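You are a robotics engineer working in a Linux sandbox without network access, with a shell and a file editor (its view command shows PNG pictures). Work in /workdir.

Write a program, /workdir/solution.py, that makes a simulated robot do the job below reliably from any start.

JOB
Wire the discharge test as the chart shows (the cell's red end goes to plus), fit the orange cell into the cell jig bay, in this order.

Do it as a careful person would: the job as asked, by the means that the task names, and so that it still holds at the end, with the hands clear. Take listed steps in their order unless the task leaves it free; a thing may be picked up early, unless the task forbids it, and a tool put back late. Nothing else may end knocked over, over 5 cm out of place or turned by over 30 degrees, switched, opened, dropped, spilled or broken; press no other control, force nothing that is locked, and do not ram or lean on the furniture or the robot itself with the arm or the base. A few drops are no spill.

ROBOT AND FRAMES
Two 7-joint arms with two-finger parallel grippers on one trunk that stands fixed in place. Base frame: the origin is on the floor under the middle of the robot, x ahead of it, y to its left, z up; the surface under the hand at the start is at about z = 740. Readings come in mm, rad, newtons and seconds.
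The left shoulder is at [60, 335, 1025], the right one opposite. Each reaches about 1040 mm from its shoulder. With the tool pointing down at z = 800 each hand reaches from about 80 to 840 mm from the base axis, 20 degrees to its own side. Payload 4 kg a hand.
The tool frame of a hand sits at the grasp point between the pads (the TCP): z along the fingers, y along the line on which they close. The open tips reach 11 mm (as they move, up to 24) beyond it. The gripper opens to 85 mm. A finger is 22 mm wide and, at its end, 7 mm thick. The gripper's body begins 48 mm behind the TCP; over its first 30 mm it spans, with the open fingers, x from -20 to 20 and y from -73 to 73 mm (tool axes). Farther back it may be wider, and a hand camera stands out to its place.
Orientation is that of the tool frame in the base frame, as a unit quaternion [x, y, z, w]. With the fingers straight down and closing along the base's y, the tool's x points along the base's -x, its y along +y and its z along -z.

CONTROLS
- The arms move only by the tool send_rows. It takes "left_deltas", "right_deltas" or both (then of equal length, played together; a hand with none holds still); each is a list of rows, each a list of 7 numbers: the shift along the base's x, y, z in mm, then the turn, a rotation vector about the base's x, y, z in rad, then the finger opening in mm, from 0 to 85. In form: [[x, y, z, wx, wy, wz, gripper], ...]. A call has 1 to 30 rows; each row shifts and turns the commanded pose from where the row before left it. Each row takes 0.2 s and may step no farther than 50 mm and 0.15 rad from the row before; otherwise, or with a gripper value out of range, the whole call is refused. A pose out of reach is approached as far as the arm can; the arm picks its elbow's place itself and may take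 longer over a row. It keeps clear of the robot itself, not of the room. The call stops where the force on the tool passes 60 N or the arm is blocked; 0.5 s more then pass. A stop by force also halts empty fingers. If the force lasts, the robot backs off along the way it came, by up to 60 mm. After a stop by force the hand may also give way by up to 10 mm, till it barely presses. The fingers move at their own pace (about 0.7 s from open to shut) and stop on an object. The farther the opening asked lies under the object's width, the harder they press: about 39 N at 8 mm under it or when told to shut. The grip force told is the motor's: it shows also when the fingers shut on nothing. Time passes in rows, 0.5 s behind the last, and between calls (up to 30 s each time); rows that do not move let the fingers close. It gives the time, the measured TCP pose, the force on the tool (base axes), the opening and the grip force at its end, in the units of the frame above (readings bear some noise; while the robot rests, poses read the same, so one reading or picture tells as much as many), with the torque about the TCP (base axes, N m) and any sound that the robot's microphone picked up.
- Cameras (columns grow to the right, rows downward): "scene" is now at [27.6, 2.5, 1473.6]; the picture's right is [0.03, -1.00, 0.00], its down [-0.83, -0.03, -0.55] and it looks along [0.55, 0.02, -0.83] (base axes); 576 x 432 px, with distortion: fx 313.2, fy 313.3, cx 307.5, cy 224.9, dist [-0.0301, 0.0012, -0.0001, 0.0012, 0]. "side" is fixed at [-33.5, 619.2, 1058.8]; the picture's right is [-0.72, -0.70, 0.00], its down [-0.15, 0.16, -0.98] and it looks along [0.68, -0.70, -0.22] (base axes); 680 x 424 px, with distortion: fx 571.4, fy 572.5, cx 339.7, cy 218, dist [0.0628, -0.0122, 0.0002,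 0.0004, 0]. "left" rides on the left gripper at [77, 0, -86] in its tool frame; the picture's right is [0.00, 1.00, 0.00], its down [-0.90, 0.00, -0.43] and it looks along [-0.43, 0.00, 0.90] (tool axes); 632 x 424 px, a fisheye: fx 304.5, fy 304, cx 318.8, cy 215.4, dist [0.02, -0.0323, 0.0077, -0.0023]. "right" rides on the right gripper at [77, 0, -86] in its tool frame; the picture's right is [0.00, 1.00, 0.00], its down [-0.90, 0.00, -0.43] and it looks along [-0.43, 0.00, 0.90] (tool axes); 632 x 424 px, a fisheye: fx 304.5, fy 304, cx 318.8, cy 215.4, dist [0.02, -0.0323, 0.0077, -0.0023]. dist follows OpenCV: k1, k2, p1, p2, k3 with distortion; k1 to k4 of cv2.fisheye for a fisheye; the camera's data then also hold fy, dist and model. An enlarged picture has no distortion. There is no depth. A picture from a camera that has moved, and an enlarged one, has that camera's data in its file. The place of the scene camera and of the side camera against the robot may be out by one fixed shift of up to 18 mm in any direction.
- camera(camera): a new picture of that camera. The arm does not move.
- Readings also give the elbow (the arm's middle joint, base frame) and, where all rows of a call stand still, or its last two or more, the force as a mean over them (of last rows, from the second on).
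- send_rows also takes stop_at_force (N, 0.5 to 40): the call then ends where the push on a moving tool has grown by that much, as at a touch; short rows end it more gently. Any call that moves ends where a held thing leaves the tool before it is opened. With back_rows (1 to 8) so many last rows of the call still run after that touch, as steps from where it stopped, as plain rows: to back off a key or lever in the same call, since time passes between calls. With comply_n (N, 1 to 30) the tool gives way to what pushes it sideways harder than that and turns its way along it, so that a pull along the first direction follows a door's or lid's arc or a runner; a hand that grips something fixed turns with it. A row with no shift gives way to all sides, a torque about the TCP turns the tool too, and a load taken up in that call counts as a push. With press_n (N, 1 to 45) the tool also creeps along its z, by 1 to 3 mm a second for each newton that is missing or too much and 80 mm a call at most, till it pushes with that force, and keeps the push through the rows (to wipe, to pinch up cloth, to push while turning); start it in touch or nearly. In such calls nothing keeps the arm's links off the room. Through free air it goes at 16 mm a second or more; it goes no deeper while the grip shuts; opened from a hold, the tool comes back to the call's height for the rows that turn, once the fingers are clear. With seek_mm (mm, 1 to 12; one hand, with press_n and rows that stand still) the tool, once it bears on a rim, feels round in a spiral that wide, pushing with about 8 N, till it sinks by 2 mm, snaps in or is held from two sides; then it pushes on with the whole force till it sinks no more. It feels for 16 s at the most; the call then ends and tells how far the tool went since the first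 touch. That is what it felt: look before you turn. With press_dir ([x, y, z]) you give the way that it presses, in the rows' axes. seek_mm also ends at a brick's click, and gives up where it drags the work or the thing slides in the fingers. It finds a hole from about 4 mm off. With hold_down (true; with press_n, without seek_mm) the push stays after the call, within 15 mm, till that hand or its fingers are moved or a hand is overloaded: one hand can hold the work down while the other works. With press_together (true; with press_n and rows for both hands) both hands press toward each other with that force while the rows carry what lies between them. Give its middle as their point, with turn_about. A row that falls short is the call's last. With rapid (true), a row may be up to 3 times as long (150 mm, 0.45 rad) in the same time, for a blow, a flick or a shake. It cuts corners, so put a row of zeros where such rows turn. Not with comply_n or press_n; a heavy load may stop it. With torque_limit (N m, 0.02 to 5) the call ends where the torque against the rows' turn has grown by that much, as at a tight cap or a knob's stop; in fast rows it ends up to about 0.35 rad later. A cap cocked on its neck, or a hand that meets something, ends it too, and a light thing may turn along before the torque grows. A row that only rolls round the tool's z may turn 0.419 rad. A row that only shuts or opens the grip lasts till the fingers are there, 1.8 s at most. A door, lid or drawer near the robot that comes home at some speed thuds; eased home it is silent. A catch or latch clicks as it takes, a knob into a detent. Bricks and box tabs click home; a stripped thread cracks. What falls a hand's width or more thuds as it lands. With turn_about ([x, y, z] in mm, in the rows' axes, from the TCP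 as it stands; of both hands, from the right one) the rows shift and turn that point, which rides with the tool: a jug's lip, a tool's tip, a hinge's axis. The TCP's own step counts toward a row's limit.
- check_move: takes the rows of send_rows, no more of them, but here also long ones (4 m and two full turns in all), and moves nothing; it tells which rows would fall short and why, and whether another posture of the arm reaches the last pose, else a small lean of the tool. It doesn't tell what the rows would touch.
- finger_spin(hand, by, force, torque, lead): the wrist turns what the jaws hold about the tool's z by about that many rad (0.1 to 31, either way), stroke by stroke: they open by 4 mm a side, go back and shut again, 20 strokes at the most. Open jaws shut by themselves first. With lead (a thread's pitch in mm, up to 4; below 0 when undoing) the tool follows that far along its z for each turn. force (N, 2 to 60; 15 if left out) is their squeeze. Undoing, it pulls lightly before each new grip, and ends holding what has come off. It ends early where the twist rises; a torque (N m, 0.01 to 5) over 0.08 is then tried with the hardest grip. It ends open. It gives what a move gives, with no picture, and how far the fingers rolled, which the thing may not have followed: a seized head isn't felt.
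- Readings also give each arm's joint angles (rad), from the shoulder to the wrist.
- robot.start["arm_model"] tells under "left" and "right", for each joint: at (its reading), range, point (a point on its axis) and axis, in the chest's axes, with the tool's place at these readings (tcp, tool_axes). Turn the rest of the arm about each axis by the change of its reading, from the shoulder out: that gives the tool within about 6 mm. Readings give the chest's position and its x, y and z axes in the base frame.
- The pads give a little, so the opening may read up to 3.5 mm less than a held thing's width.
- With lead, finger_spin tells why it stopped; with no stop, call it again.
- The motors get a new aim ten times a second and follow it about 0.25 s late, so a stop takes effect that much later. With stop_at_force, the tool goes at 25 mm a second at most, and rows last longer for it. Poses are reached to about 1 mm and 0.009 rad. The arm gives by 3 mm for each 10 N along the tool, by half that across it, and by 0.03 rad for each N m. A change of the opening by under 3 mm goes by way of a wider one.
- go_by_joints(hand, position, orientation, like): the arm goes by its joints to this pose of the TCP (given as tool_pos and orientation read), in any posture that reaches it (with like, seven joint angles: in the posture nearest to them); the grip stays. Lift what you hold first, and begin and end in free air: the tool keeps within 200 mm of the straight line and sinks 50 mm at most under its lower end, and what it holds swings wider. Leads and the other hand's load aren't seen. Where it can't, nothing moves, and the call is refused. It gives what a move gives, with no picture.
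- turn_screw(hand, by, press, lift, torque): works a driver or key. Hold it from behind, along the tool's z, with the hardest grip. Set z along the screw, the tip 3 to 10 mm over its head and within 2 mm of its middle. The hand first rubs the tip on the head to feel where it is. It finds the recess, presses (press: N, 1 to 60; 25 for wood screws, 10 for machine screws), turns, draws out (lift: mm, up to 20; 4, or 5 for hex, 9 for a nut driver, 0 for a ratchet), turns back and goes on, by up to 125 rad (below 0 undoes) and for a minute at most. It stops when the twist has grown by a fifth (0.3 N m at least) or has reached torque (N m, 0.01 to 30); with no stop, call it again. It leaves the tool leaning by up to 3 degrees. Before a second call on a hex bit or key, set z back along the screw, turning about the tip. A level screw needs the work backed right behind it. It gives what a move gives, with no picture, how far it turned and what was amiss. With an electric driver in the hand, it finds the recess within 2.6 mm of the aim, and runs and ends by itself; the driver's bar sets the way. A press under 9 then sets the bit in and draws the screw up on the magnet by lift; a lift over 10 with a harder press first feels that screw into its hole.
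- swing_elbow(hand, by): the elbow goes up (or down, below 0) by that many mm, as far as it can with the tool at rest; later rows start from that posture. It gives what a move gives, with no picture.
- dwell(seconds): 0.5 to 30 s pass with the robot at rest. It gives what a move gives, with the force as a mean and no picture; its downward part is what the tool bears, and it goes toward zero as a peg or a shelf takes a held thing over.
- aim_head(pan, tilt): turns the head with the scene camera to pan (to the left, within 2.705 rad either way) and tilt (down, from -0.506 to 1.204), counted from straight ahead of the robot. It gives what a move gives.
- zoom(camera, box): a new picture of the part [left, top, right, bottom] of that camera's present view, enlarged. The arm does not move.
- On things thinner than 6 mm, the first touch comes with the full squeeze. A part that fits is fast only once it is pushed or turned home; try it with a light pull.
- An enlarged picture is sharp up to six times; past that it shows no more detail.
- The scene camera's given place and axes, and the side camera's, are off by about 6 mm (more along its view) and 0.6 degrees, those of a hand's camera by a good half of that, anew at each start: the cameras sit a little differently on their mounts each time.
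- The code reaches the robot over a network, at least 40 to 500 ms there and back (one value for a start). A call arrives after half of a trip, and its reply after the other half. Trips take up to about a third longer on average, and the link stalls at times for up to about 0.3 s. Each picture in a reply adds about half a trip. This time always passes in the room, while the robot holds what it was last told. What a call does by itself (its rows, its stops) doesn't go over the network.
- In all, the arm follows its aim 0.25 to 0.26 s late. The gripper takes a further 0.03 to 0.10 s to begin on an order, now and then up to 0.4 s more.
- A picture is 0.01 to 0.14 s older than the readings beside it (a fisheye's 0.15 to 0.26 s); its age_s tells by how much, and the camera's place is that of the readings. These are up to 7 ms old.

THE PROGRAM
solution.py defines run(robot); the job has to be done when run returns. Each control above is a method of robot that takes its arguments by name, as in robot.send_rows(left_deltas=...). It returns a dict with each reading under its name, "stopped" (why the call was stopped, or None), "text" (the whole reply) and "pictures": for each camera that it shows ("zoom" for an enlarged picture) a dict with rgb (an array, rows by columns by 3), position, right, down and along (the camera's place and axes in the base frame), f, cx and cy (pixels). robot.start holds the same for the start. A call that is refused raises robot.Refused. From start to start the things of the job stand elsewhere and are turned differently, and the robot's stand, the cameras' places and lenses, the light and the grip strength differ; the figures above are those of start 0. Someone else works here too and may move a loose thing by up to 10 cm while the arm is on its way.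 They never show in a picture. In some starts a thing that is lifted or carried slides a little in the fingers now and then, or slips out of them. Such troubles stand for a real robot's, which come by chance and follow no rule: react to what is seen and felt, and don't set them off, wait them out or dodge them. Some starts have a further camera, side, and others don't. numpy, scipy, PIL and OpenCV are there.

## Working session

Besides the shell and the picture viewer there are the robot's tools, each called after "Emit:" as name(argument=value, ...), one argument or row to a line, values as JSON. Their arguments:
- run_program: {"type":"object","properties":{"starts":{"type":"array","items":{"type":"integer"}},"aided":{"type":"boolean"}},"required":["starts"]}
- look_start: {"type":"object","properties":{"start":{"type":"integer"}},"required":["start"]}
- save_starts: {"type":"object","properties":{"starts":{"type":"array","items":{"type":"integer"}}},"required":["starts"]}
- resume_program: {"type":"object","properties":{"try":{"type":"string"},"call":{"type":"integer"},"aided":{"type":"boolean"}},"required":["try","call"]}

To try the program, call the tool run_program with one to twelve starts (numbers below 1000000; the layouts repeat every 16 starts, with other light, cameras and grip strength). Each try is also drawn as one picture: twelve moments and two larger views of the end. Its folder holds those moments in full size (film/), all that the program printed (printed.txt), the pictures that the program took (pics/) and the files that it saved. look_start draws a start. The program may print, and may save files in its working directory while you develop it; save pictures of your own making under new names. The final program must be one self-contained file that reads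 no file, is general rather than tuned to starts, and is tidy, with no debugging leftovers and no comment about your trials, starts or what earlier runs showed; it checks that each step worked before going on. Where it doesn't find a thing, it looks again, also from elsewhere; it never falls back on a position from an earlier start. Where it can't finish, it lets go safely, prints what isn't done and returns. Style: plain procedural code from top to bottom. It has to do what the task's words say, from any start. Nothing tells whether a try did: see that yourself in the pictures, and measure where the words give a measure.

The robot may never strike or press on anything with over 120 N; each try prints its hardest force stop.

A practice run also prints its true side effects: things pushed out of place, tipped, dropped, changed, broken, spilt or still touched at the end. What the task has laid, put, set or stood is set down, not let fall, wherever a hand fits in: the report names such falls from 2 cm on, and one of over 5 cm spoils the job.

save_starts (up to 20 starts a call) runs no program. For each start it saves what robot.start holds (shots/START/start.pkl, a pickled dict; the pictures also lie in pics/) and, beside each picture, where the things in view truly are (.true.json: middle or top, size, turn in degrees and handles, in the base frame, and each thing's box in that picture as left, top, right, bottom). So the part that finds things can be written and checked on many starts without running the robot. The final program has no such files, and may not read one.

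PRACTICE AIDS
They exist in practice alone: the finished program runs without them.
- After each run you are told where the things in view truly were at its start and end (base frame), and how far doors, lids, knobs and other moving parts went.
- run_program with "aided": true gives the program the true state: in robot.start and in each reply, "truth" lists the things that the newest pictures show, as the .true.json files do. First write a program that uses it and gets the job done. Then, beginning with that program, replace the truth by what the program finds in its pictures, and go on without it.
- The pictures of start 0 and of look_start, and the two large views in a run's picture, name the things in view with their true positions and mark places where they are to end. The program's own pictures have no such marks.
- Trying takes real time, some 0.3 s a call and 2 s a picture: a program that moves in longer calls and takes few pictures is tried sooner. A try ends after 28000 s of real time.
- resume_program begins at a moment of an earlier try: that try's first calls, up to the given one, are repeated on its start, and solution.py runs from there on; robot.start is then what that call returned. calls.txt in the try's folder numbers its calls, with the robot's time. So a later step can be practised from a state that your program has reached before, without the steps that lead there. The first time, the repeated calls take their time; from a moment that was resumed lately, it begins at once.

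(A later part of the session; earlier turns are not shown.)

Emit:
run_program(
  starts=[51,52,54,55,56,57,59,62,50,53,48,60],
)

```text
start 51: the program crashed; ended at 686 s after 398 calls; force stops 0; side effects: none; picture: runs/013_start51/film.png
truly, at the start (base frame, mm): green jumper lead middle [358.0, 180.0, 743.0]; green plug middle [447.0, 225.0, 746.0], turned -86.0 degrees; green plug middle [451.0, 175.0, 746.0], turned -86.0 degrees; yellow jumper lead middle [346.0, 70.0, 743.0]; yellow plug middle [440.0, 93.0, 746.0], turned -91.0 degrees; yellow plug middle [439.0, 43.0, 746.0], turned -91.0 degrees; black jumper lead middle [329.0, -21.0, 743.0]; black plug middle [426.0, -7.0, 746.0], turned -97.0 degrees; black plug middle [420.0, -57.0, 746.0], turned -97.0 degrees; red jumper lead middle [312.0, -148.0, 743.0]; red plug middle [409.0, -149.0, 746.0], turned -105.0 degrees; red plug middle [396.0, -198.0, 746.0], turned -105.0 degrees; white jumper lead middle [290.0, -293.0, 743.0]; white plug middle [380.0, -258.0, 746.0], turned -84.0 degrees; white plug middle [386.0, -308.0, 746.0], turned -84.0 degrees; orange cell middle [331.0, 235.0, 754.0], turned -104.0 degrees
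truly, at the end (base frame, mm): green jumper lead middle [402.0, 95.0, 764.0]; green plug middle [493.0, 148.0, 776.0], turned -90.0 degrees; green plug middle [493.0, 48.0, 776.0], turned -91.0 degrees; yellow jumper lead middle [402.0, 59.0, 763.0]; yellow plug middle [493.0, 108.0, 776.0], turned -90.0 degrees; yellow plug middle [493.0, 8.0, 776.0], turned -90.0 degrees; black jumper lead middle [401.0, -80.0, 763.0]; black plug middle [493.0, -32.0, 776.0], turned -90.0 degrees; black plug middle [493.0, -127.0, 776.0], turned -90.0 degrees; red jumper lead middle [407.0, -147.0, 766.0]; red plug middle [493.0, -72.0, 776.0], turned -90.0 degrees; red plug middle [493.0, -222.0, 776.0], turned -90.0 degrees; white jumper lead middle [401.0, -214.0, 766.0]; white plug middle [493.0, -167.0, 776.0], turned -90.0 degrees; white plug middle [493.0, -262.0, 776.0], turned -90.0 degrees; orange cell middle [331.0, 235.0, 754.0], turned -104.0 degrees
Traceback (most recent call last):
  File "solution.py", line 1293, in run
    try: _run(robot)
         ~~~~^^^^^^^
  File "solution.py", line 1226, in run
    fit_cell(job)
    ~~~~~~~~^^^^^
  File "solution.py", line 1205, in fit_cell
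    lowered = carry_cell(job, hand, *cell, plus)
  File "solution.py", line 1265, in g
    r=f(*a,**k); after(r,*a,**k); return r
  File "solution.py", line 1158, in carry_cell
    take(job, hand, *cell_grasp(job, hand, middle, toward_red, views))
                     ~~~~~~~~~~^^^^^^^^^^^^^^^^^^^^^^^^^^^^^^^^^^^^^^
  File "solution.py", line 1148, in cell_grasp
    options.append((min(hand_room(balls, *grasp[:3], 50.0), 15.0) - abs(lean) / 10, grasp))
                        ^^^^^^^^^
NameError: name 'hand_room' is not defined

start 52: the program crashed; ended at 691 s after 431 calls; force stops 0; side effects: none; picture: runs/013_start52/film.png
truly, at the start (base frame, mm): green jumper lead middle [318.0, 182.0, 743.0]; green plug middle [413.0, 204.0, 746.0], turned -92.0 degrees; green plug middle [411.0, 154.0, 746.0], turned -92.0 degrees; yellow jumper lead middle [298.0, 70.0, 743.0]; yellow plug middle [383.0, 117.0, 746.0], turned -76.0 degrees; yellow plug middle [395.0, 69.0, 746.0], turned -76.0 degrees; black jumper lead middle [339.0, 18.0, 743.0]; black plug middle [438.0, 12.0, 746.0], turned -127.0 degrees; black plug middle [408.0, -28.0, 746.0], turned -127.0 degrees; red jumper lead middle [280.0, -83.0, 743.0]; red plug middle [377.0, -78.0, 746.0], turned -102.0 degrees; red plug middle [367.0, -127.0, 746.0], turned -102.0 degrees; white jumper lead middle [357.0, -265.0, 743.0]; white plug middle [435.0, -211.0, 746.0], turned -66.0 degrees; white plug middle [456.0, -257.0, 746.0], turned -66.0 degrees; orange cell middle [403.0, 265.0, 754.0], turned -83.0 degrees
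truly, at the end (base frame, mm): green jumper lead middle [403.0, 150.0, 762.0]; green plug middle [493.0, 198.0, 776.0], turned -90.0 degrees; green plug middle [493.0, 98.0, 776.0], turned -90.0 degrees; yellow jumper lead middle [401.0, 108.0, 764.0]; yellow plug middle [493.0, 158.0, 776.0], turned -90.0 degrees; yellow plug middle [493.0, 58.0, 776.0], turned -90.0 degrees; black jumper lead middle [406.0, -50.0, 766.0]; black plug middle [493.0, 18.0, 776.0], turned -90.0 degrees; black plug middle [493.0, -77.0, 776.0], turned -90.0 degrees; red jumper lead middle [407.0, -98.0, 765.0]; red plug middle [493.0, -22.0, 776.0], turned -90.0 degrees; red plug middle [493.0, -172.0, 776.0], turned -90.0 degrees; white jumper lead middle [401.0, -159.0, 766.0]; white plug middle [493.0, -117.0, 776.0], turned -90.0 degrees; white plug middle [493.0, -212.0, 776.0], turned -90.0 degrees; orange cell middle [403.0, 265.0, 754.0], turned -83.0 degrees
Traceback (most recent call last):
  File "solution.py", line 1293, in run
    try: _run(robot)
         ~~~~^^^^^^^
  File "solution.py", line 1226, in run
    fit_cell(job)
    ~~~~~~~~^^^^^
  File "solution.py", line 1205, in fit_cell
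    lowered = carry_cell(job, hand, *cell, plus)
  File "solution.py", line 1265, in g
    r=f(*a,**k); after(r,*a,**k); return r
  File "solution.py", line 1158, in carry_cell
    take(job, hand, *cell_grasp(job, hand, middle, toward_red, views))
                     ~~~~~~~~~~^^^^^^^^^^^^^^^^^^^^^^^^^^^^^^^^^^^^^^
  File "solution.py", line 1148, in cell_grasp
    options.append((min(hand_room(balls, *grasp[:3], 50.0), 15.0) - abs(lean) / 10, grasp))
                        ^^^^^^^^^
NameError: name 'hand_room' is not defined

start 54: the program crashed; ended at 673 s after 395 calls; force stops 0; side effects: none; picture: runs/013_start54/film.png
truly, at the start (base frame, mm): green jumper lead middle [387.0, 153.0, 743.0]; green plug middle [484.0, 151.0, 746.0], turned -107.0 degrees; green plug middle [470.0, 103.0, 746.0], turned -107.0 degrees; yellow jumper lead middle [391.0, 39.0, 743.0]; yellow plug middle [485.0, 64.0, 746.0], turned -90.0 degrees; yellow plug middle [485.0, 14.0, 746.0], turned -90.0 degrees; black jumper lead middle [350.0, -32.0, 743.0]; black plug middle [447.0, -28.0, 746.0], turned -102.0 degrees; black plug middle [437.0, -77.0, 746.0], turned -102.0 degrees; red jumper lead middle [403.0, -105.0, 743.0]; red plug middle [500.0, -99.0, 746.0], turned -104.0 degrees; red plug middle [489.0, -147.0, 746.0], turned -103.0 degrees; white jumper lead middle [352.0, -274.0, 743.0]; white plug middle [449.0, -269.0, 746.0], turned -102.0 degrees; white plug middle [438.0, -318.0, 746.0], turned -102.0 degrees; orange cell middle [368.0, 208.0, 754.0], turned -86.0 degrees
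truly, at the end (base frame, mm): green jumper lead middle [451.0, 96.0, 765.0]; green plug middle [543.0, 148.0, 776.0], turned -90.0 degrees; green plug middle [543.0, 48.0, 776.0], turned -90.0 degrees; yellow jumper lead middle [452.0, 58.0, 764.0]; yellow plug middle [543.0, 108.0, 776.0], turned -90.0 degrees; yellow plug middle [543.0, 8.0, 776.0], turned -90.0 degrees; black jumper lead middle [453.0, -87.0, 763.0]; black plug middle [543.0, -32.0, 776.0], turned -90.0 degrees; black plug middle [543.0, -127.0, 776.0], turned -90.0 degrees; red jumper lead middle [458.0, -149.0, 762.0]; red plug middle [543.0, -72.0, 776.0], turned -90.0 degrees; red plug middle [543.0, -222.0, 776.0], turned -90.0 degrees; white jumper lead middle [451.0, -214.0, 766.0]; white plug middle [543.0, -167.0, 776.0], turned -90.0 degrees; white plug middle [543.0, -262.0, 776.0], turned -90.0 degrees; orange cell middle [368.0, 208.0, 754.0], turned -86.0 degrees
Traceback (most recent call last):
  File "solution.py", line 1293, in run
    try: _run(robot)
         ~~~~^^^^^^^
  File "solution.py", line 1226, in run
    fit_cell(job)
    ~~~~~~~~^^^^^
  File "solution.py", line 1205, in fit_cell
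    lowered = carry_cell(job, hand, *cell, plus)
  File "solution.py", line 1265, in g
    r=f(*a,**k); after(r,*a,**k); return r
  File "solution.py", line 1158, in carry_cell
    take(job, hand, *cell_grasp(job, hand, middle, toward_red, views))
                     ~~~~~~~~~~^^^^^^^^^^^^^^^^^^^^^^^^^^^^^^^^^^^^^^
  File "solution.py", line 1148, in cell_grasp
    options.append((min(hand_room(balls, *grasp[:3], 50.0), 15.0) - abs(lean) / 10, grasp))
                        ^^^^^^^^^
NameError: name 'hand_room' is not defined

start 55: the program crashed; ended at 625 s after 393 calls; force stops 0; side effects: none; picture: runs/013_start55/film.png
truly, at the start (base frame, mm): green jumper lead middle [281.0, 172.0, 743.0]; green plug middle [378.0, 166.0, 746.0], turned -108.0 degrees; green plug middle [364.0, 122.0, 746.0], turned -105.0 degrees; yellow jumper lead middle [349.0, 84.0, 743.0]; yellow plug middle [446.0, 90.0, 746.0], turned -99.0 degrees; yellow plug middle [435.0, 41.0, 746.0], turned -102.0 degrees; black jumper lead middle [348.0, -34.0, 743.0]; black plug middle [440.0, -2.0, 746.0], turned -86.0 degrees; black plug middle [443.0, -52.0, 746.0], turned -86.0 degrees; red jumper lead middle [344.0, -162.0, 743.0]; red plug middle [440.0, -149.0, 746.0], turned -97.0 degrees; red plug middle [433.0, -199.0, 746.0], turned -97.0 degrees; white jumper lead middle [293.0, -290.0, 743.0]; white plug middle [360.0, -220.0, 746.0], turned -58.0 degrees; white plug middle [386.0, -262.0, 746.0], turned -58.0 degrees; orange cell middle [373.0, 221.0, 754.0], turned -91.0 degrees
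truly, at the end (base frame, mm): green jumper lead middle [401.0, 103.0, 765.0]; green plug middle [493.0, 148.0, 776.0], turned -90.0 degrees; green plug middle [493.0, 48.0, 776.0], turned -90.0 degrees; yellow jumper lead middle [402.0, 58.0, 763.0]; yellow plug middle [493.0, 108.0, 776.0], turned -90.0 degrees; yellow plug middle [493.0, 8.0, 776.0], turned -90.0 degrees; black jumper lead middle [401.0, -80.0, 763.0]; black plug middle [493.0, -32.0, 776.0], turned -90.0 degrees; black plug middle [493.0, -127.0, 776.0], turned -90.0 degrees; red jumper lead middle [407.0, -147.0, 766.0]; red plug middle [493.0, -72.0, 776.0], turned -90.0 degrees; red plug middle [493.0, -222.0, 776.0], turned -90.0 degrees; white jumper lead middle [401.0, -214.0, 767.0]; white plug middle [493.0, -167.0, 776.0], turned -90.0 degrees; white plug middle [493.0, -262.0, 776.0], turned -90.0 degrees; orange cell middle [373.0, 221.0, 754.0], turned -91.0 degrees
Traceback (most recent call last):
  File "solution.py", line 1293, in run
    try: _run(robot)
         ~~~~^^^^^^^
  File "solution.py", line 1226, in run
    fit_cell(job)
    ~~~~~~~~^^^^^
  File "solution.py", line 1205, in fit_cell
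    lowered = carry_cell(job, hand, *cell, plus)
  File "solution.py", line 1265, in g
    r=f(*a,**k); after(r,*a,**k); return r
  File "solution.py", line 1158, in carry_cell
    take(job, hand, *cell_grasp(job, hand, middle, toward_red, views))
                     ~~~~~~~~~~^^^^^^^^^^^^^^^^^^^^^^^^^^^^^^^^^^^^^^
  File "solution.py", line 1148, in cell_grasp
    options.append((min(hand_room(balls, *grasp[:3], 50.0), 15.0) - abs(lean) / 10, grasp))
                        ^^^^^^^^^
NameError: name 'hand_room' is not defined

start 56: the program crashed; ended at 631 s after 394 calls; force stops 0; side effects: none; picture: runs/013_start56/film.png
truly, at the start (base frame, mm): green jumper lead middle [287.0, 201.0, 743.0]; green plug middle [384.0, 201.0, 746.0], turned -105.0 degrees; green plug middle [372.0, 153.0, 746.0], turned -105.0 degrees; yellow jumper lead middle [301.0, 69.0, 743.0]; yellow plug middle [396.0, 93.0, 746.0], turned -91.0 degrees; yellow plug middle [395.0, 43.0, 746.0], turned -91.0 degrees; black jumper lead middle [250.0, -19.0, 743.0]; black plug middle [344.0, 8.0, 746.0], turned -88.0 degrees; black plug middle [345.0, -42.0, 746.0], turned -88.0 degrees; red jumper lead middle [265.0, -107.0, 743.0]; red plug middle [361.0, -102.0, 746.0], turned -102.0 degrees; red plug middle [351.0, -151.0, 746.0], turned -102.0 degrees; white jumper lead middle [239.0, -243.0, 743.0]; white plug middle [326.0, -202.0, 746.0], turned -79.0 degrees; white plug middle [336.0, -251.0, 746.0], turned -79.0 degrees; orange cell middle [403.0, 261.0, 754.0], turned -94.0 degrees
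truly, at the end (base frame, mm): green jumper lead middle [352.0, 154.0, 763.0]; green plug middle [443.0, 198.0, 776.0], turned -90.0 degrees; green plug middle [443.0, 98.0, 776.0], turned -91.0 degrees; yellow jumper lead middle [351.0, 108.0, 765.0]; yellow plug middle [443.0, 158.0, 776.0], turned -90.0 degrees; yellow plug middle [443.0, 58.0, 776.0], turned -90.0 degrees; black jumper lead middle [351.0, -30.0, 763.0]; black plug middle [443.0, 18.0, 776.0], turned -90.0 degrees; black plug middle [443.0, -77.0, 776.0], turned -90.0 degrees; red jumper lead middle [357.0, -97.0, 766.0]; red plug middle [443.0, -22.0, 776.0], turned -90.0 degrees; red plug middle [443.0, -172.0, 776.0], turned -90.0 degrees; white jumper lead middle [351.0, -164.0, 767.0]; white plug middle [443.0, -117.0, 776.0], turned -90.0 degrees; white plug middle [443.0, -212.0, 776.0], turned -90.0 degrees; orange cell middle [403.0, 261.0, 754.0], turned -94.0 degrees
Traceback (most recent call last):
  File "solution.py", line 1293, in run
    try: _run(robot)
         ~~~~^^^^^^^
  File "solution.py", line 1226, in run
    fit_cell(job)
    ~~~~~~~~^^^^^
  File "solution.py", line 1205, in fit_cell
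    lowered = carry_cell(job, hand, *cell, plus)
  File "solution.py", line 1265, in g
    r=f(*a,**k); after(r,*a,**k); return r
  File "solution.py", line 1158, in carry_cell
    take(job, hand, *cell_grasp(job, hand, middle, toward_red, views))
                     ~~~~~~~~~~^^^^^^^^^^^^^^^^^^^^^^^^^^^^^^^^^^^^^^
  File "solution.py", line 1148, in cell_grasp
    options.append((min(hand_room(balls, *grasp[:3], 50.0), 15.0) - abs(lean) / 10, grasp))
                        ^^^^^^^^^
NameError: name 'hand_room' is not defined

start 57: the program crashed; ended at 806 s after 509 calls; force stops 0; side effects: none; picture: runs/013_start57/film.png
truly, at the start (base frame, mm): green jumper lead middle [303.0, 100.0, 743.0]; green plug middle [373.0, 168.0, 746.0], turned -61.0 degrees; green plug middle [398.0, 124.0, 746.0], turned -61.0 degrees; yellow jumper lead middle [317.0, 23.0, 743.0]; yellow plug middle [411.0, 48.0, 746.0], turned -90.0 degrees; yellow plug middle [411.0, -2.0, 746.0], turned -90.0 degrees; black jumper lead middle [351.0, -55.0, 743.0]; black plug middle [448.0, -50.0, 746.0], turned -102.0 degrees; black plug middle [438.0, -99.0, 746.0], turned -102.0 degrees; red jumper lead middle [359.0, -208.0, 743.0]; red plug middle [436.0, -149.0, 746.0], turned -67.0 degrees; red plug middle [455.0, -195.0, 746.0], turned -67.0 degrees; white jumper lead middle [281.0, -245.0, 743.0]; white plug middle [374.0, -222.0, 747.0], turned -91.0 degrees; white plug middle [376.0, -271.0, 746.0], turned -90.0 degrees; orange cell middle [502.0, 223.0, 754.0], turned -73.0 degrees
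truly, at the end (base frame, mm): green jumper lead middle [402.0, 99.0, 761.0]; green plug middle [493.0, 148.0, 776.0], turned -90.0 degrees; green plug middle [493.0, 48.0, 776.0], turned -90.0 degrees; yellow jumper lead middle [401.0, 58.0, 765.0]; yellow plug middle [493.0, 108.0, 776.0], turned -90.0 degrees; yellow plug middle [493.0, 8.0, 776.0], turned -90.0 degrees; black jumper lead middle [402.0, -80.0, 762.0]; black plug middle [493.0, -32.0, 776.0], turned -90.0 degrees; black plug middle [493.0, -127.0, 776.0], turned -90.0 degrees; red jumper lead middle [407.0, -147.0, 767.0]; red plug middle [493.0, -72.0, 776.0], turned -90.0 degrees; red plug middle [493.0, -222.0, 776.0], turned -90.0 degrees; white jumper lead middle [401.0, -215.0, 764.0]; white plug middle [493.0, -167.0, 776.0], turned -90.0 degrees; white plug middle [493.0, -262.0, 776.0], turned -90.0 degrees; orange cell middle [502.0, 223.0, 754.0], turned -73.0 degrees
Traceback (most recent call last):
  File "solution.py", line 1293, in run
    try: _run(robot)
         ~~~~^^^^^^^
  File "solution.py", line 1226, in run
    fit_cell(job)
    ~~~~~~~~^^^^^
  File "solution.py", line 1205, in fit_cell
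    lowered = carry_cell(job, hand, *cell, plus)
  File "solution.py", line 1265, in g
    r=f(*a,**k); after(r,*a,**k); return r
  File "solution.py", line 1158, in carry_cell
    take(job, hand, *cell_grasp(job, hand, middle, toward_red, views))
                     ~~~~~~~~~~^^^^^^^^^^^^^^^^^^^^^^^^^^^^^^^^^^^^^^
  File "solution.py", line 1148, in cell_grasp
    options.append((min(hand_room(balls, *grasp[:3], 50.0), 15.0) - abs(lean) / 10, grasp))
                        ^^^^^^^^^
NameError: name 'hand_room' is not defined

start 59: the program crashed; ended at 663 s after 390 calls; force stops 0; side effects: none; picture: runs/013_start59/film.png
truly, at the start (base frame, mm): green jumper lead middle [304.0, 196.0, 743.0]; green plug middle [400.0, 213.0, 746.0], turned -94.0 degrees; green plug middle [396.0, 163.0, 746.0], turned -94.0 degrees; yellow jumper lead middle [318.0, 91.0, 743.0]; yellow plug middle [415.0, 104.0, 746.0], turned -97.0 degrees; yellow plug middle [409.0, 54.0, 746.0], turned -97.0 degrees; black jumper lead middle [350.0, -40.0, 743.0]; black plug middle [432.0, 13.0, 746.0], turned -72.0 degrees; black plug middle [448.0, -35.0, 746.0], turned -72.0 degrees; red jumper lead middle [342.0, -112.0, 743.0]; red plug middle [436.0, -86.0, 746.0], turned -89.0 degrees; red plug middle [436.0, -136.0, 746.0], turned -89.0 degrees; white jumper lead middle [236.0, -183.0, 740.0]; white plug middle [331.0, -163.0, 746.0], turned -93.0 degrees; white plug middle [328.0, -213.0, 746.0], turned -93.0 degrees; orange cell middle [410.0, 275.0, 754.0], turned -69.0 degrees
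truly, at the end (base frame, mm): green jumper lead middle [402.0, 150.0, 762.0]; green plug middle [493.0, 198.0, 776.0], turned -90.0 degrees; green plug middle [493.0, 98.0, 776.0], turned -91.0 degrees; yellow jumper lead middle [401.0, 108.0, 765.0]; yellow plug middle [493.0, 158.0, 776.0], turned -90.0 degrees; yellow plug middle [493.0, 58.0, 776.0], turned -90.0 degrees; black jumper lead middle [401.0, -27.0, 763.0]; black plug middle [493.0, 18.0, 776.0], turned -90.0 degrees; black plug middle [493.0, -77.0, 776.0], turned -91.0 degrees; red jumper lead middle [407.0, -97.0, 766.0]; red plug middle [493.0, -22.0, 776.0], turned -90.0 degrees; red plug middle [493.0, -172.0, 776.0], turned -90.0 degrees; white jumper lead middle [401.0, -164.0, 767.0]; white plug middle [493.0, -117.0, 776.0], turned -90.0 degrees; white plug middle [493.0, -212.0, 776.0], turned -90.0 degrees; orange cell middle [410.0, 275.0, 754.0], turned -69.0 degrees
Traceback (most recent call last):
  File "solution.py", line 1293, in run
    try: _run(robot)
         ~~~~^^^^^^^
  File "solution.py", line 1226, in run
    fit_cell(job)
    ~~~~~~~~^^^^^
  File "solution.py", line 1205, in fit_cell
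    lowered = carry_cell(job, hand, *cell, plus)
  File "solution.py", line 1265, in g
    r=f(*a,**k); after(r,*a,**k); return r
  File "solution.py", line 1158, in carry_cell
    take(job, hand, *cell_grasp(job, hand, middle, toward_red, views))
                     ~~~~~~~~~~^^^^^^^^^^^^^^^^^^^^^^^^^^^^^^^^^^^^^^
  File "solution.py", line 1148, in cell_grasp
    options.append((min(hand_room(balls, *grasp[:3], 50.0), 15.0) - abs(lean) / 10, grasp))
                        ^^^^^^^^^
NameError: name 'hand_room' is not defined

start 62: the program crashed; ended at 656 s after 405 calls; force stops 0; side effects: none; picture: runs/013_start62/film.png
truly, at the start (base frame, mm): green jumper lead middle [350.0, 230.0, 743.0]; green plug middle [448.0, 250.0, 746.0], turned -101.0 degrees; green plug middle [438.0, 201.0, 746.0], turned -101.0 degrees; yellow jumper lead middle [350.0, 94.0, 743.0]; yellow plug middle [442.0, 126.0, 746.0], turned -86.0 degrees; yellow plug middle [445.0, 76.0, 746.0], turned -86.0 degrees; black jumper lead middle [332.0, 9.0, 743.0]; black plug middle [423.0, 43.0, 746.0], turned -84.0 degrees; black plug middle [428.0, -7.0, 746.0], turned -84.0 degrees; red jumper lead middle [326.0, -69.0, 743.0]; red plug middle [423.0, -73.0, 746.0], turned -107.0 degrees; red plug middle [408.0, -121.0, 746.0], turned -107.0 degrees; white jumper lead middle [237.0, -180.0, 741.0]; white plug middle [335.0, -177.0, 746.0], turned -103.0 degrees; white plug middle [323.0, -226.0, 746.0], turned -103.0 degrees; orange cell middle [355.0, 273.0, 754.0], turned -92.0 degrees
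truly, at the end (base frame, mm): green jumper lead middle [402.0, 139.0, 765.0]; green plug middle [493.0, 198.0, 776.0], turned -90.0 degrees; green plug middle [493.0, 98.0, 776.0], turned -91.0 degrees; yellow jumper lead middle [402.0, 108.0, 764.0]; yellow plug middle [493.0, 158.0, 776.0], turned -90.0 degrees; yellow plug middle [493.0, 58.0, 776.0], turned -90.0 degrees; black jumper lead middle [402.0, -27.0, 762.0]; black plug middle [493.0, 18.0, 776.0], turned -90.0 degrees; black plug middle [493.0, -77.0, 776.0], turned -91.0 degrees; red jumper lead middle [407.0, -97.0, 766.0]; red plug middle [493.0, -22.0, 776.0], turned -90.0 degrees; red plug middle [493.0, -172.0, 776.0], turned -90.0 degrees; white jumper lead middle [401.0, -164.0, 767.0]; white plug middle [493.0, -117.0, 776.0], turned -90.0 degrees; white plug middle [493.0, -212.0, 776.0], turned -90.0 degrees; orange cell middle [355.0, 273.0, 754.0], turned -92.0 degrees
Traceback (most recent call last):
  File "solution.py", line 1293, in run
    try: _run(robot)
         ~~~~^^^^^^^
  File "solution.py", line 1226, in run
    fit_cell(job)
    ~~~~~~~~^^^^^
  File "solution.py", line 1205, in fit_cell
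    lowered = carry_cell(job, hand, *cell, plus)
  File "solution.py", line 1265, in g
    r=f(*a,**k); after(r,*a,**k); return r
  File "solution.py", line 1158, in carry_cell
    take(job, hand, *cell_grasp(job, hand, middle, toward_red, views))
                     ~~~~~~~~~~^^^^^^^^^^^^^^^^^^^^^^^^^^^^^^^^^^^^^^
  File "solution.py", line 1148, in cell_grasp
    options.append((min(hand_room(balls, *grasp[:3], 50.0), 15.0) - abs(lean) / 10, grasp))
                        ^^^^^^^^^
NameError: name 'hand_room' is not defined

start 50: the program crashed; ended at 756 s after 393 calls; force stops 0; side effects: none; picture: runs/013_start50/film.png
truly, at the start (base frame, mm): green jumper lead middle [384.0, 187.0, 743.0]; green plug middle [480.0, 195.0, 746.0], turned -100.0 degrees; green plug middle [472.0, 146.0, 746.0], turned -100.0 degrees; yellow jumper lead middle [451.0, 117.0, 743.0]; yellow plug middle [550.0, 129.0, 746.0], turned -103.0 degrees; yellow plug middle [539.0, 80.0, 746.0], turned -103.0 degrees; black jumper lead middle [414.0, -49.0, 743.0]; black plug middle [495.0, 7.0, 746.0], turned -69.0 degrees; black plug middle [510.0, -40.0, 746.0], turned -70.0 degrees; red jumper lead middle [434.0, -67.0, 744.0]; red plug middle [528.0, -88.0, 746.0], turned -118.0 degrees; red plug middle [505.0, -133.0, 746.0], turned -117.0 degrees; white jumper lead middle [358.0, -178.0, 742.0]; white plug middle [455.0, -181.0, 746.0], turned -107.0 degrees; white plug middle [440.0, -229.0, 746.0], turned -107.0 degrees; orange cell middle [529.0, 275.0, 754.0], turned -98.0 degrees
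truly, at the end (base frame, mm): green jumper lead middle [501.0, 148.0, 766.0]; green plug middle [593.0, 198.0, 776.0], turned -90.0 degrees; green plug middle [593.0, 98.0, 776.0], turned -91.0 degrees; yellow jumper lead middle [502.0, 102.0, 764.0]; yellow plug middle [593.0, 158.0, 776.0], turned -90.0 degrees; yellow plug middle [593.0, 58.0, 776.0], turned -90.0 degrees; black jumper lead middle [510.0, -22.0, 764.0]; black plug middle [593.0, 18.0, 776.0], turned -90.0 degrees; black plug middle [593.0, -77.0, 776.0], turned -90.0 degrees; red jumper lead middle [508.0, -89.0, 767.0]; red plug middle [593.0, -22.0, 776.0], turned -90.0 degrees; red plug middle [593.0, -172.0, 776.0], turned -90.0 degrees; white jumper lead middle [500.0, -164.0, 768.0]; white plug middle [593.0, -117.0, 776.0], turned -90.0 degrees; white plug middle [593.0, -212.0, 776.0], turned -90.0 degrees; orange cell middle [529.0, 275.0, 754.0], turned -98.0 degrees
Traceback (most recent call last):
  File "solution.py", line 1293, in run
    try: _run(robot)
         ~~~~^^^^^^^
  File "solution.py", line 1226, in run
    fit_cell(job)
    ~~~~~~~~^^^^^
  File "solution.py", line 1205, in fit_cell
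    lowered = carry_cell(job, hand, *cell, plus)
  File "solution.py", line 1265, in g
    r=f(*a,**k); after(r,*a,**k); return r
  File "solution.py", line 1158, in carry_cell
    take(job, hand, *cell_grasp(job, hand, middle, toward_red, views))
                     ~~~~~~~~~~^^^^^^^^^^^^^^^^^^^^^^^^^^^^^^^^^^^^^^
  File "solution.py", line 1148, in cell_grasp
    options.append((min(hand_room(balls, *grasp[:3], 50.0), 15.0) - abs(lean) / 10, grasp))
                        ^^^^^^^^^
NameError: name 'hand_room' is not defined

start 53: the program crashed; ended at 635 s after 391 calls; force stops 0; side effects: none; picture: runs/013_start53/film.png
truly, at the start (base frame, mm): green jumper lead middle [331.0, 152.0, 743.0]; green plug middle [416.0, 199.0, 746.0], turned -76.0 degrees; green plug middle [428.0, 150.0, 746.0], turned -76.0 degrees; yellow jumper lead middle [366.0, 89.0, 743.0]; yellow plug middle [462.0, 104.0, 746.0], turned -96.0 degrees; yellow plug middle [457.0, 54.0, 746.0], turned -96.0 degrees; black jumper lead middle [412.0, 1.0, 743.0]; black plug middle [509.0, 9.0, 746.0], turned -100.0 degrees; black plug middle [500.0, -40.0, 746.0], turned -100.0 degrees; red jumper lead middle [320.0, -70.0, 743.0]; red plug middle [417.0, -72.0, 746.0], turned -106.0 degrees; red plug middle [403.0, -120.0, 746.0], turned -106.0 degrees; white jumper lead middle [408.0, -132.0, 743.0]; white plug middle [505.0, -125.0, 746.0], turned -101.0 degrees; white plug middle [495.0, -174.0, 746.0], turned -101.0 degrees; orange cell middle [393.0, 255.0, 754.0], turned -79.0 degrees
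truly, at the end (base frame, mm): green jumper lead middle [452.0, 150.0, 761.0]; green plug middle [543.0, 198.0, 776.0], turned -90.0 degrees; green plug middle [543.0, 98.0, 776.0], turned -90.0 degrees; yellow jumper lead middle [451.0, 108.0, 765.0]; yellow plug middle [543.0, 158.0, 776.0], turned -90.0 degrees; yellow plug middle [543.0, 58.0, 776.0], turned -90.0 degrees; black jumper lead middle [451.0, -30.0, 763.0]; black plug middle [543.0, 18.0, 776.0], turned -90.0 degrees; black plug middle [543.0, -77.0, 776.0], turned -90.0 degrees; red jumper lead middle [457.0, -91.0, 766.0]; red plug middle [543.0, -22.0, 776.0], turned -90.0 degrees; red plug middle [543.0, -172.0, 776.0], turned -91.0 degrees; white jumper lead middle [452.0, -164.0, 761.0]; white plug middle [543.0, -117.0, 776.0], turned -90.0 degrees; white plug middle [543.0, -212.0, 776.0], turned -90.0 degrees; orange cell middle [393.0, 255.0, 754.0], turned -79.0 degrees
Traceback (most recent call last):
  File "solution.py", line 1293, in run
    try: _run(robot)
         ~~~~^^^^^^^
  File "solution.py", line 1226, in run
    fit_cell(job)
    ~~~~~~~~^^^^^
  File "solution.py", line 1205, in fit_cell
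    lowered = carry_cell(job, hand, *cell, plus)
  File "solution.py", line 1265, in g
    r=f(*a,**k); after(r,*a,**k); return r
  File "solution.py", line 1158, in carry_cell
    take(job, hand, *cell_grasp(job, hand, middle, toward_red, views))
                     ~~~~~~~~~~^^^^^^^^^^^^^^^^^^^^^^^^^^^^^^^^^^^^^^
  File "solution.py", line 1148, in cell_grasp
    options.append((min(hand_room(balls, *grasp[:3], 50.0), 15.0) - abs(lean) / 10, grasp))
                        ^^^^^^^^^
NameError: name 'hand_room' is not defined

start 48: the program crashed; ended at 677 s after 413 calls; force stops 0; side effects: none; picture: runs/013_start48/film.png
truly, at the start (base frame, mm): green jumper lead middle [391.0, 186.0, 743.0]; green plug middle [487.0, 205.0, 746.0], turned -94.0 degrees; green plug middle [484.0, 155.0, 746.0], turned -93.0 degrees; yellow jumper lead middle [456.0, 118.0, 743.0]; yellow plug middle [553.0, 103.0, 746.0], turned -116.0 degrees; yellow plug middle [531.0, 58.0, 746.0], turned -116.0 degrees; black jumper lead middle [409.0, -54.0, 743.0]; black plug middle [483.0, 9.0, 746.0], turned -65.0 degrees; black plug middle [504.0, -36.0, 746.0], turned -65.0 degrees; red jumper lead middle [435.0, -124.0, 743.0]; red plug middle [526.0, -91.0, 746.0], turned -85.0 degrees; red plug middle [530.0, -141.0, 746.0], turned -85.0 degrees; white jumper lead middle [452.0, -256.0, 743.0]; white plug middle [531.0, -200.0, 746.0], turned -69.0 degrees; white plug middle [549.0, -246.0, 746.0], turned -69.0 degrees; orange cell middle [540.0, 271.0, 754.0], turned -109.0 degrees
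truly, at the end (base frame, mm): green jumper lead middle [501.0, 146.0, 766.0]; green plug middle [593.0, 198.0, 776.0], turned -90.0 degrees; green plug middle [593.0, 98.0, 776.0], turned -90.0 degrees; yellow jumper lead middle [502.0, 106.0, 764.0]; yellow plug middle [593.0, 158.0, 776.0], turned -90.0 degrees; yellow plug middle [593.0, 58.0, 776.0], turned -90.0 degrees; black jumper lead middle [502.0, -29.0, 761.0]; black plug middle [593.0, 18.0, 776.0], turned -90.0 degrees; black plug middle [593.0, -77.0, 776.0], turned -90.0 degrees; red jumper lead middle [507.0, -97.0, 765.0]; red plug middle [593.0, -22.0, 776.0], turned -90.0 degrees; red plug middle [593.0, -172.0, 776.0], turned -90.0 degrees; white jumper lead middle [501.0, -164.0, 766.0]; white plug middle [593.0, -117.0, 776.0], turned -90.0 degrees; white plug middle [593.0, -212.0, 776.0], turned -90.0 degrees; orange cell middle [540.0, 271.0, 754.0], turned -109.0 degrees
Traceback (most recent call last):
  File "solution.py", line 1293, in run
    try: _run(robot)
         ~~~~^^^^^^^
  File "solution.py", line 1226, in run
    fit_cell(job)
    ~~~~~~~~^^^^^
  File "solution.py", line 1205, in fit_cell
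    lowered = carry_cell(job, hand, *cell, plus)
  File "solution.py", line 1265, in g
    r=f(*a,**k); after(r,*a,**k); return r
  File "solution.py", line 1158, in carry_cell
    take(job, hand, *cell_grasp(job, hand, middle, toward_red, views))
                     ~~~~~~~~~~^^^^^^^^^^^^^^^^^^^^^^^^^^^^^^^^^^^^^^
  File "solution.py", line 1148, in cell_grasp
    options.append((min(hand_room(balls, *grasp[:3], 50.0), 15.0) - abs(lean) / 10, grasp))
                        ^^^^^^^^^
NameError: name 'hand_room' is not defined

start 60: the program crashed; ended at 675 s after 401 calls; force stops 0; side effects: none; picture: runs/013_start60/film.png
truly, at the start (base frame, mm): green jumper lead middle [237.0, 133.0, 743.0]; green plug middle [330.0, 162.0, 746.0], turned -88.0 degrees; green plug middle [332.0, 112.0, 746.0], turned -88.0 degrees; yellow jumper lead middle [298.0, 13.0, 743.0]; yellow plug middle [377.0, 74.0, 746.0], turned -66.0 degrees; yellow plug middle [392.0, 26.0, 746.0], turned -67.0 degrees; black jumper lead middle [261.0, -55.0, 743.0]; black plug middle [359.0, -51.0, 746.0], turned -101.0 degrees; black plug middle [347.0, -97.0, 746.0], turned -102.0 degrees; red jumper lead middle [275.0, -209.0, 743.0]; red plug middle [350.0, -147.0, 746.0], turned -66.0 degrees; red plug middle [371.0, -193.0, 746.0], turned -66.0 degrees; white jumper lead middle [280.0, -316.0, 743.0]; white plug middle [361.0, -268.0, 746.0], turned -69.0 degrees; white plug middle [379.0, -315.0, 746.0], turned -69.0 degrees; orange cell middle [348.0, 206.0, 754.0], turned -85.0 degrees
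truly, at the end (base frame, mm): green jumper lead middle [351.0, 99.0, 765.0]; green plug middle [443.0, 148.0, 776.0], turned -90.0 degrees; green plug middle [443.0, 48.0, 776.0], turned -91.0 degrees; yellow jumper lead middle [352.0, 59.0, 764.0]; yellow plug middle [443.0, 108.0, 776.0], turned -90.0 degrees; yellow plug middle [443.0, 8.0, 776.0], turned -91.0 degrees; black jumper lead middle [352.0, -80.0, 762.0]; black plug middle [443.0, -32.0, 776.0], turned -90.0 degrees; black plug middle [443.0, -127.0, 776.0], turned -90.0 degrees; red jumper lead middle [357.0, -147.0, 766.0]; red plug middle [443.0, -72.0, 776.0], turned -90.0 degrees; red plug middle [443.0, -222.0, 776.0], turned -90.0 degrees; white jumper lead middle [351.0, -208.0, 766.0]; white plug middle [443.0, -167.0, 776.0], turned -90.0 degrees; white plug middle [443.0, -262.0, 776.0], turned -90.0 degrees; orange cell middle [348.0, 206.0, 754.0], turned -85.0 degrees
Traceback (most recent call last):
  File "solution.py", line 1293, in run
    try: _run(robot)
         ~~~~^^^^^^^
  File "solution.py", line 1226, in run
    fit_cell(job)
    ~~~~~~~~^^^^^
  File "solution.py", line 1205, in fit_cell
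    lowered = carry_cell(job, hand, *cell, plus)
  File "solution.py", line 1265, in g
    r=f(*a,**k); after(r,*a,**k); return r
  File "solution.py", line 1158, in carry_cell
    take(job, hand, *cell_grasp(job, hand, middle, toward_red, views))
                     ~~~~~~~~~~^^^^^^^^^^^^^^^^^^^^^^^^^^^^^^^^^^^^^^
  File "solution.py", line 1148, in cell_grasp
    options.append((min(hand_room(balls, *grasp[:3], 50.0), 15.0) - abs(lean) / 10, grasp))
                        ^^^^^^^^^
NameError: name 'hand_room' is not defined
```

```bash
cd /workdir && wc -l src/*.py && cat src/80_cell.py && cat mk.sh
```

```text
   66 src/10_head.py
  133 src/20_motion.py
   60 src/30_camera.py
  151 src/40_survey.py
  316 src/50_leads.py
  159 src/60_grasps.py
  176 src/70_wiring.py
  153 src/80_cell.py
   22 src/90_run.py
   68 src/dev.py
 1304 total


# ---------------------------------------------------------------- the cell

def sight_cell(view, tone, z):
    """Where the cell's middle appears on the level z, and the heading of its red end; or None."""
    warm, green, light = tones(view, tone)
    millimetre = view["f"] / (view["place"][2] - z)
    orange = (warm > 1.1) & (green > -0.3) & (green < 0.19 * warm) & (light > -0.7)
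    red = (warm > 1.1) & (green <= -0.3)
    solid = morph(morph(orange | red, cv2.MORPH_CLOSE, 6 * millimetre), cv2.MORPH_OPEN, 8 * millimetre)
    patches, count = ndimage.label(solid)
    spots = at_height(view, pixel_grid(view), z)[..., :2].astype(np.float32)
    for patch in (patches == k for k in range(1, count + 1)):
        middle, sides, angle = cv2.minAreaRect(spots[patch])
        if (0.85 < max(sides) / CELL_LENGTH < 1.6 and 2.4 < max(sides) / (min(sides) + 0.1) < 4.2
                and orange[patch].mean() > 0.55 and red[patch].mean() > 0.04):
            angle += 90 * (sides[1] > sides[0])
            toward_red = (spots[patch & red].mean(0) - middle) @ heading(angle)[:2]
            return np.r_[middle, z], angle + 180 * (toward_red < 0)
    return None


def crossing(views, spots):
    """The point nearest to the lines from each view's camera through its spot."""
    lines = [spot - view["place"] for view, spot in zip(views, spots)]
    across = [np.eye(3) - np.outer(line, line) / (line @ line) for line in lines]
    return np.linalg.solve(sum(across), sum(a @ spot for a, spot in zip(across, spots)))


def place_cell(views, tone, z):
    """The middle and heading of a cell whose outline would appear as it does in these views."""
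    sightings = [sight_cell(view, tone, z) for view in views]
    if not all(sightings):
        return None
    way = sum(heading(angle) for _, angle in sightings)
    toward_red = np.degrees(np.arctan2(way[1], way[0]))
    shape = np.array([turn("z", toward_red) @ turn("x", angle) @ [end * CELL_LENGTH / 2, CELL_RADIUS, 0]
                      for end in (-1, 1) for angle in range(0, 360, 15)])
    middle = seen = crossing(views, [spot for spot, _ in sightings])
    for _ in range(3):
        outlines = [at_height(view, project(view, middle + shape), z)[:, :2] for view in views]
        expected = [np.r_[cv2.minAreaRect(points.astype(np.float32))[0], z] for points in outlines]
        middle = middle + seen - crossing(views, expected)
    middle[2] = max(middle[2], CELL_RADIUS + 2)
    return middle, toward_red, views


def measure_cell(job, hand, rough):
    """The cell's middle and heading, with the two close views that show it; or None."""
    views = [look_down(job, hand, [min(rough[0] - 10, -3), rough[1] + y, 256], rough, 85, job["wired"])
             for y in (55, -55)]
    return place_cell(views, job["tone"][hand], rough[2])


def find_cell(job, hand):
    for x, y in [(-110, 230), (-30, 130), (-150, 60), (-110, -130), (-170, 280), (-30, -60)]:
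        view = look_from(job, hand, np.array([x, y, 320.0]), 0.0, 0.0, [x + 20, y, 0], 200)
        sighting = sight_cell(view, job["tone"][hand], CELL_RADIUS + 3)
        cell = sighting and measure_cell(job, hand, sighting[0])
        if cell:
            return cell
    raise Trouble("the orange cell was not found")


def plus_heading(job, hand):
    """The heading from the bay's middle to the red plus sign beside it."""
    for x in (-3, -40):
        view = look_from(job, hand, np.array([x, 0.0, 270.0]), 0.0, 0.0, BAY, 85)
        warm, green, _ = tones(view, job["tone"][hand])
        red = ((warm > 1.1) & (green < -0.3)).astype(np.float32)
        patch = np.array(list(itertools.product(range(-9, 10), range(-9, 10), [BOXES[1][2] - BAY[2]])))
        shares = {yaw: sample(red, project(view, BAY + 60 * heading(yaw) + patch)).mean() for yaw in (90, -90)}
        if max(shares.values()) > 0.03 > min(shares.values()):
            return max(shares, key=shares.get)
    raise Trouble("the bay's plus sign was not found")


def cell_grasp(job, hand, middle, toward_red, views):
    """A grasp of the cell by its two ends, leaning clear of the instruments where they are near."""
    yaw = toward_red - 90 if within_wrist(hand, toward_red - 90) else toward_red + 90
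    balls = fixed_points(views, middle, job["wired"])
    balls = balls[balls[:, 2] > middle[2] + CELL_RADIUS]
    options = []
    for lean in (0.0, -12.0, 12.0, -24.0, 24.0):
        grasp = middle + (3.5 + abs(lean) / 7) * UP, yaw, lean, 85.0
        options.append((min(hand_room(balls, *grasp[:3], 50.0), 15.0) - abs(lean) / 10, grasp))
    return max(options, key=lambda option: option[0])[1]


def holds_cell(job, hand):
    return abs(grip_width(job, hand) - CELL_LENGTH) < 3


def carry_cell(job, hand, middle, toward_red, views, plus):
    """Take the cell to the bay and lower it in, with its red end toward plus; tell whether it got there."""
    take(job, hand, *cell_grasp(job, hand, middle, toward_red, views))
    if not holds_cell(job, hand):
        let_go(job, hand, 85.0)
        return False
    origin, axes = tool_frame(job, hand)
    _, yaw, lean = tool_pose(job, hand)
    final = wrist_yaw(hand, yaw + plus - toward_red)
    home = BAY - tool_axes(final, 0.0) @ ((middle - origin) @ axes * [1, 0, 1])
    high = max(origin[2] + 25, home[2] + 30)
    low = high if origin[2] > 60 else 82.0
    front = min(origin[0], -75.0) if origin[2] < 60 else origin[0]
    for pose in [(origin - axes[:, 2] * (low - origin[2]), yaw, lean), ([front, origin[1], low], yaw, lean),
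                 ([front, origin[1] / 2, high], final, 0.0), ([front, home[1], high], final, 0.0),
                 ([*home[:2], high], final, 0.0)]:
        move(job, hand, *pose, step=15.0)
        if not holds_cell(job, hand):
            let_go(job, hand, 85.0)
            return False
    move(job, hand, home + 16 * UP, final, 0.0, step=4.0, within=0.4, stop_at_force=GENTLE)
    move(job, hand, home - UP, final, 0.0, step=2.0, stop_at_force=GENTLE)
    if holds_cell(job, hand) and tool_frame(job, hand)[0][2] > home[2] + 4:
        press(job, hand, -UP, 8, rows=3, seek_mm=5)
    let_go(job, hand, 80.0)
    return True


def press_cell(job, hand):
    """Press lightly on the cell with shut fingers; tell whether it lies on the bay's floor."""
    job["opening"][hand] = 0.0
    top = BAY + (CELL_RADIUS + TIP_REACH[1, 0] - 1) * UP
    move(job, hand, top + 25 * UP, 0.0, 0.0, still=3)
    move(job, hand, top - 5 * UP, step=2.0, stop_at_force=8.0)
    height = tool_frame(job, hand)[0][2] - top[2]
    rise(job, hand, TRAVEL_Z)
    return abs(height) < 2.5


def cell_in_bay(cell, plus):
    return (np.abs(cell[0] - BAY) < [4.0, 4.0, 9.0]).all() and heading(cell[1]) @ heading(plus) > 0.99


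def fit_cell(job):
    hand = "left"
    take_over(job, hand)
    plus = plus_heading(job, hand)
    cell = find_cell(job, hand)
    for _ in range(6):
        lowered = carry_cell(job, hand, *cell, plus)
        cell = (lowered and measure_cell(job, hand, BAY)) or find_cell(job, hand)
        if cell_in_bay(cell, plus):
            flat = press_cell(job, hand)
            cell = measure_cell(job, hand, BAY) or find_cell(job, hand)
            if flat and cell_in_bay(cell, plus):
                job["cell fitted"] = True
                return
        mend_posture(job, hand)
    raise Trouble("the cell would not settle in the bay")
#!/bin/bash
cat src/[0-9]*.py src/dev.py $@ > solution.py
python3 -m py_compile solution.py
```

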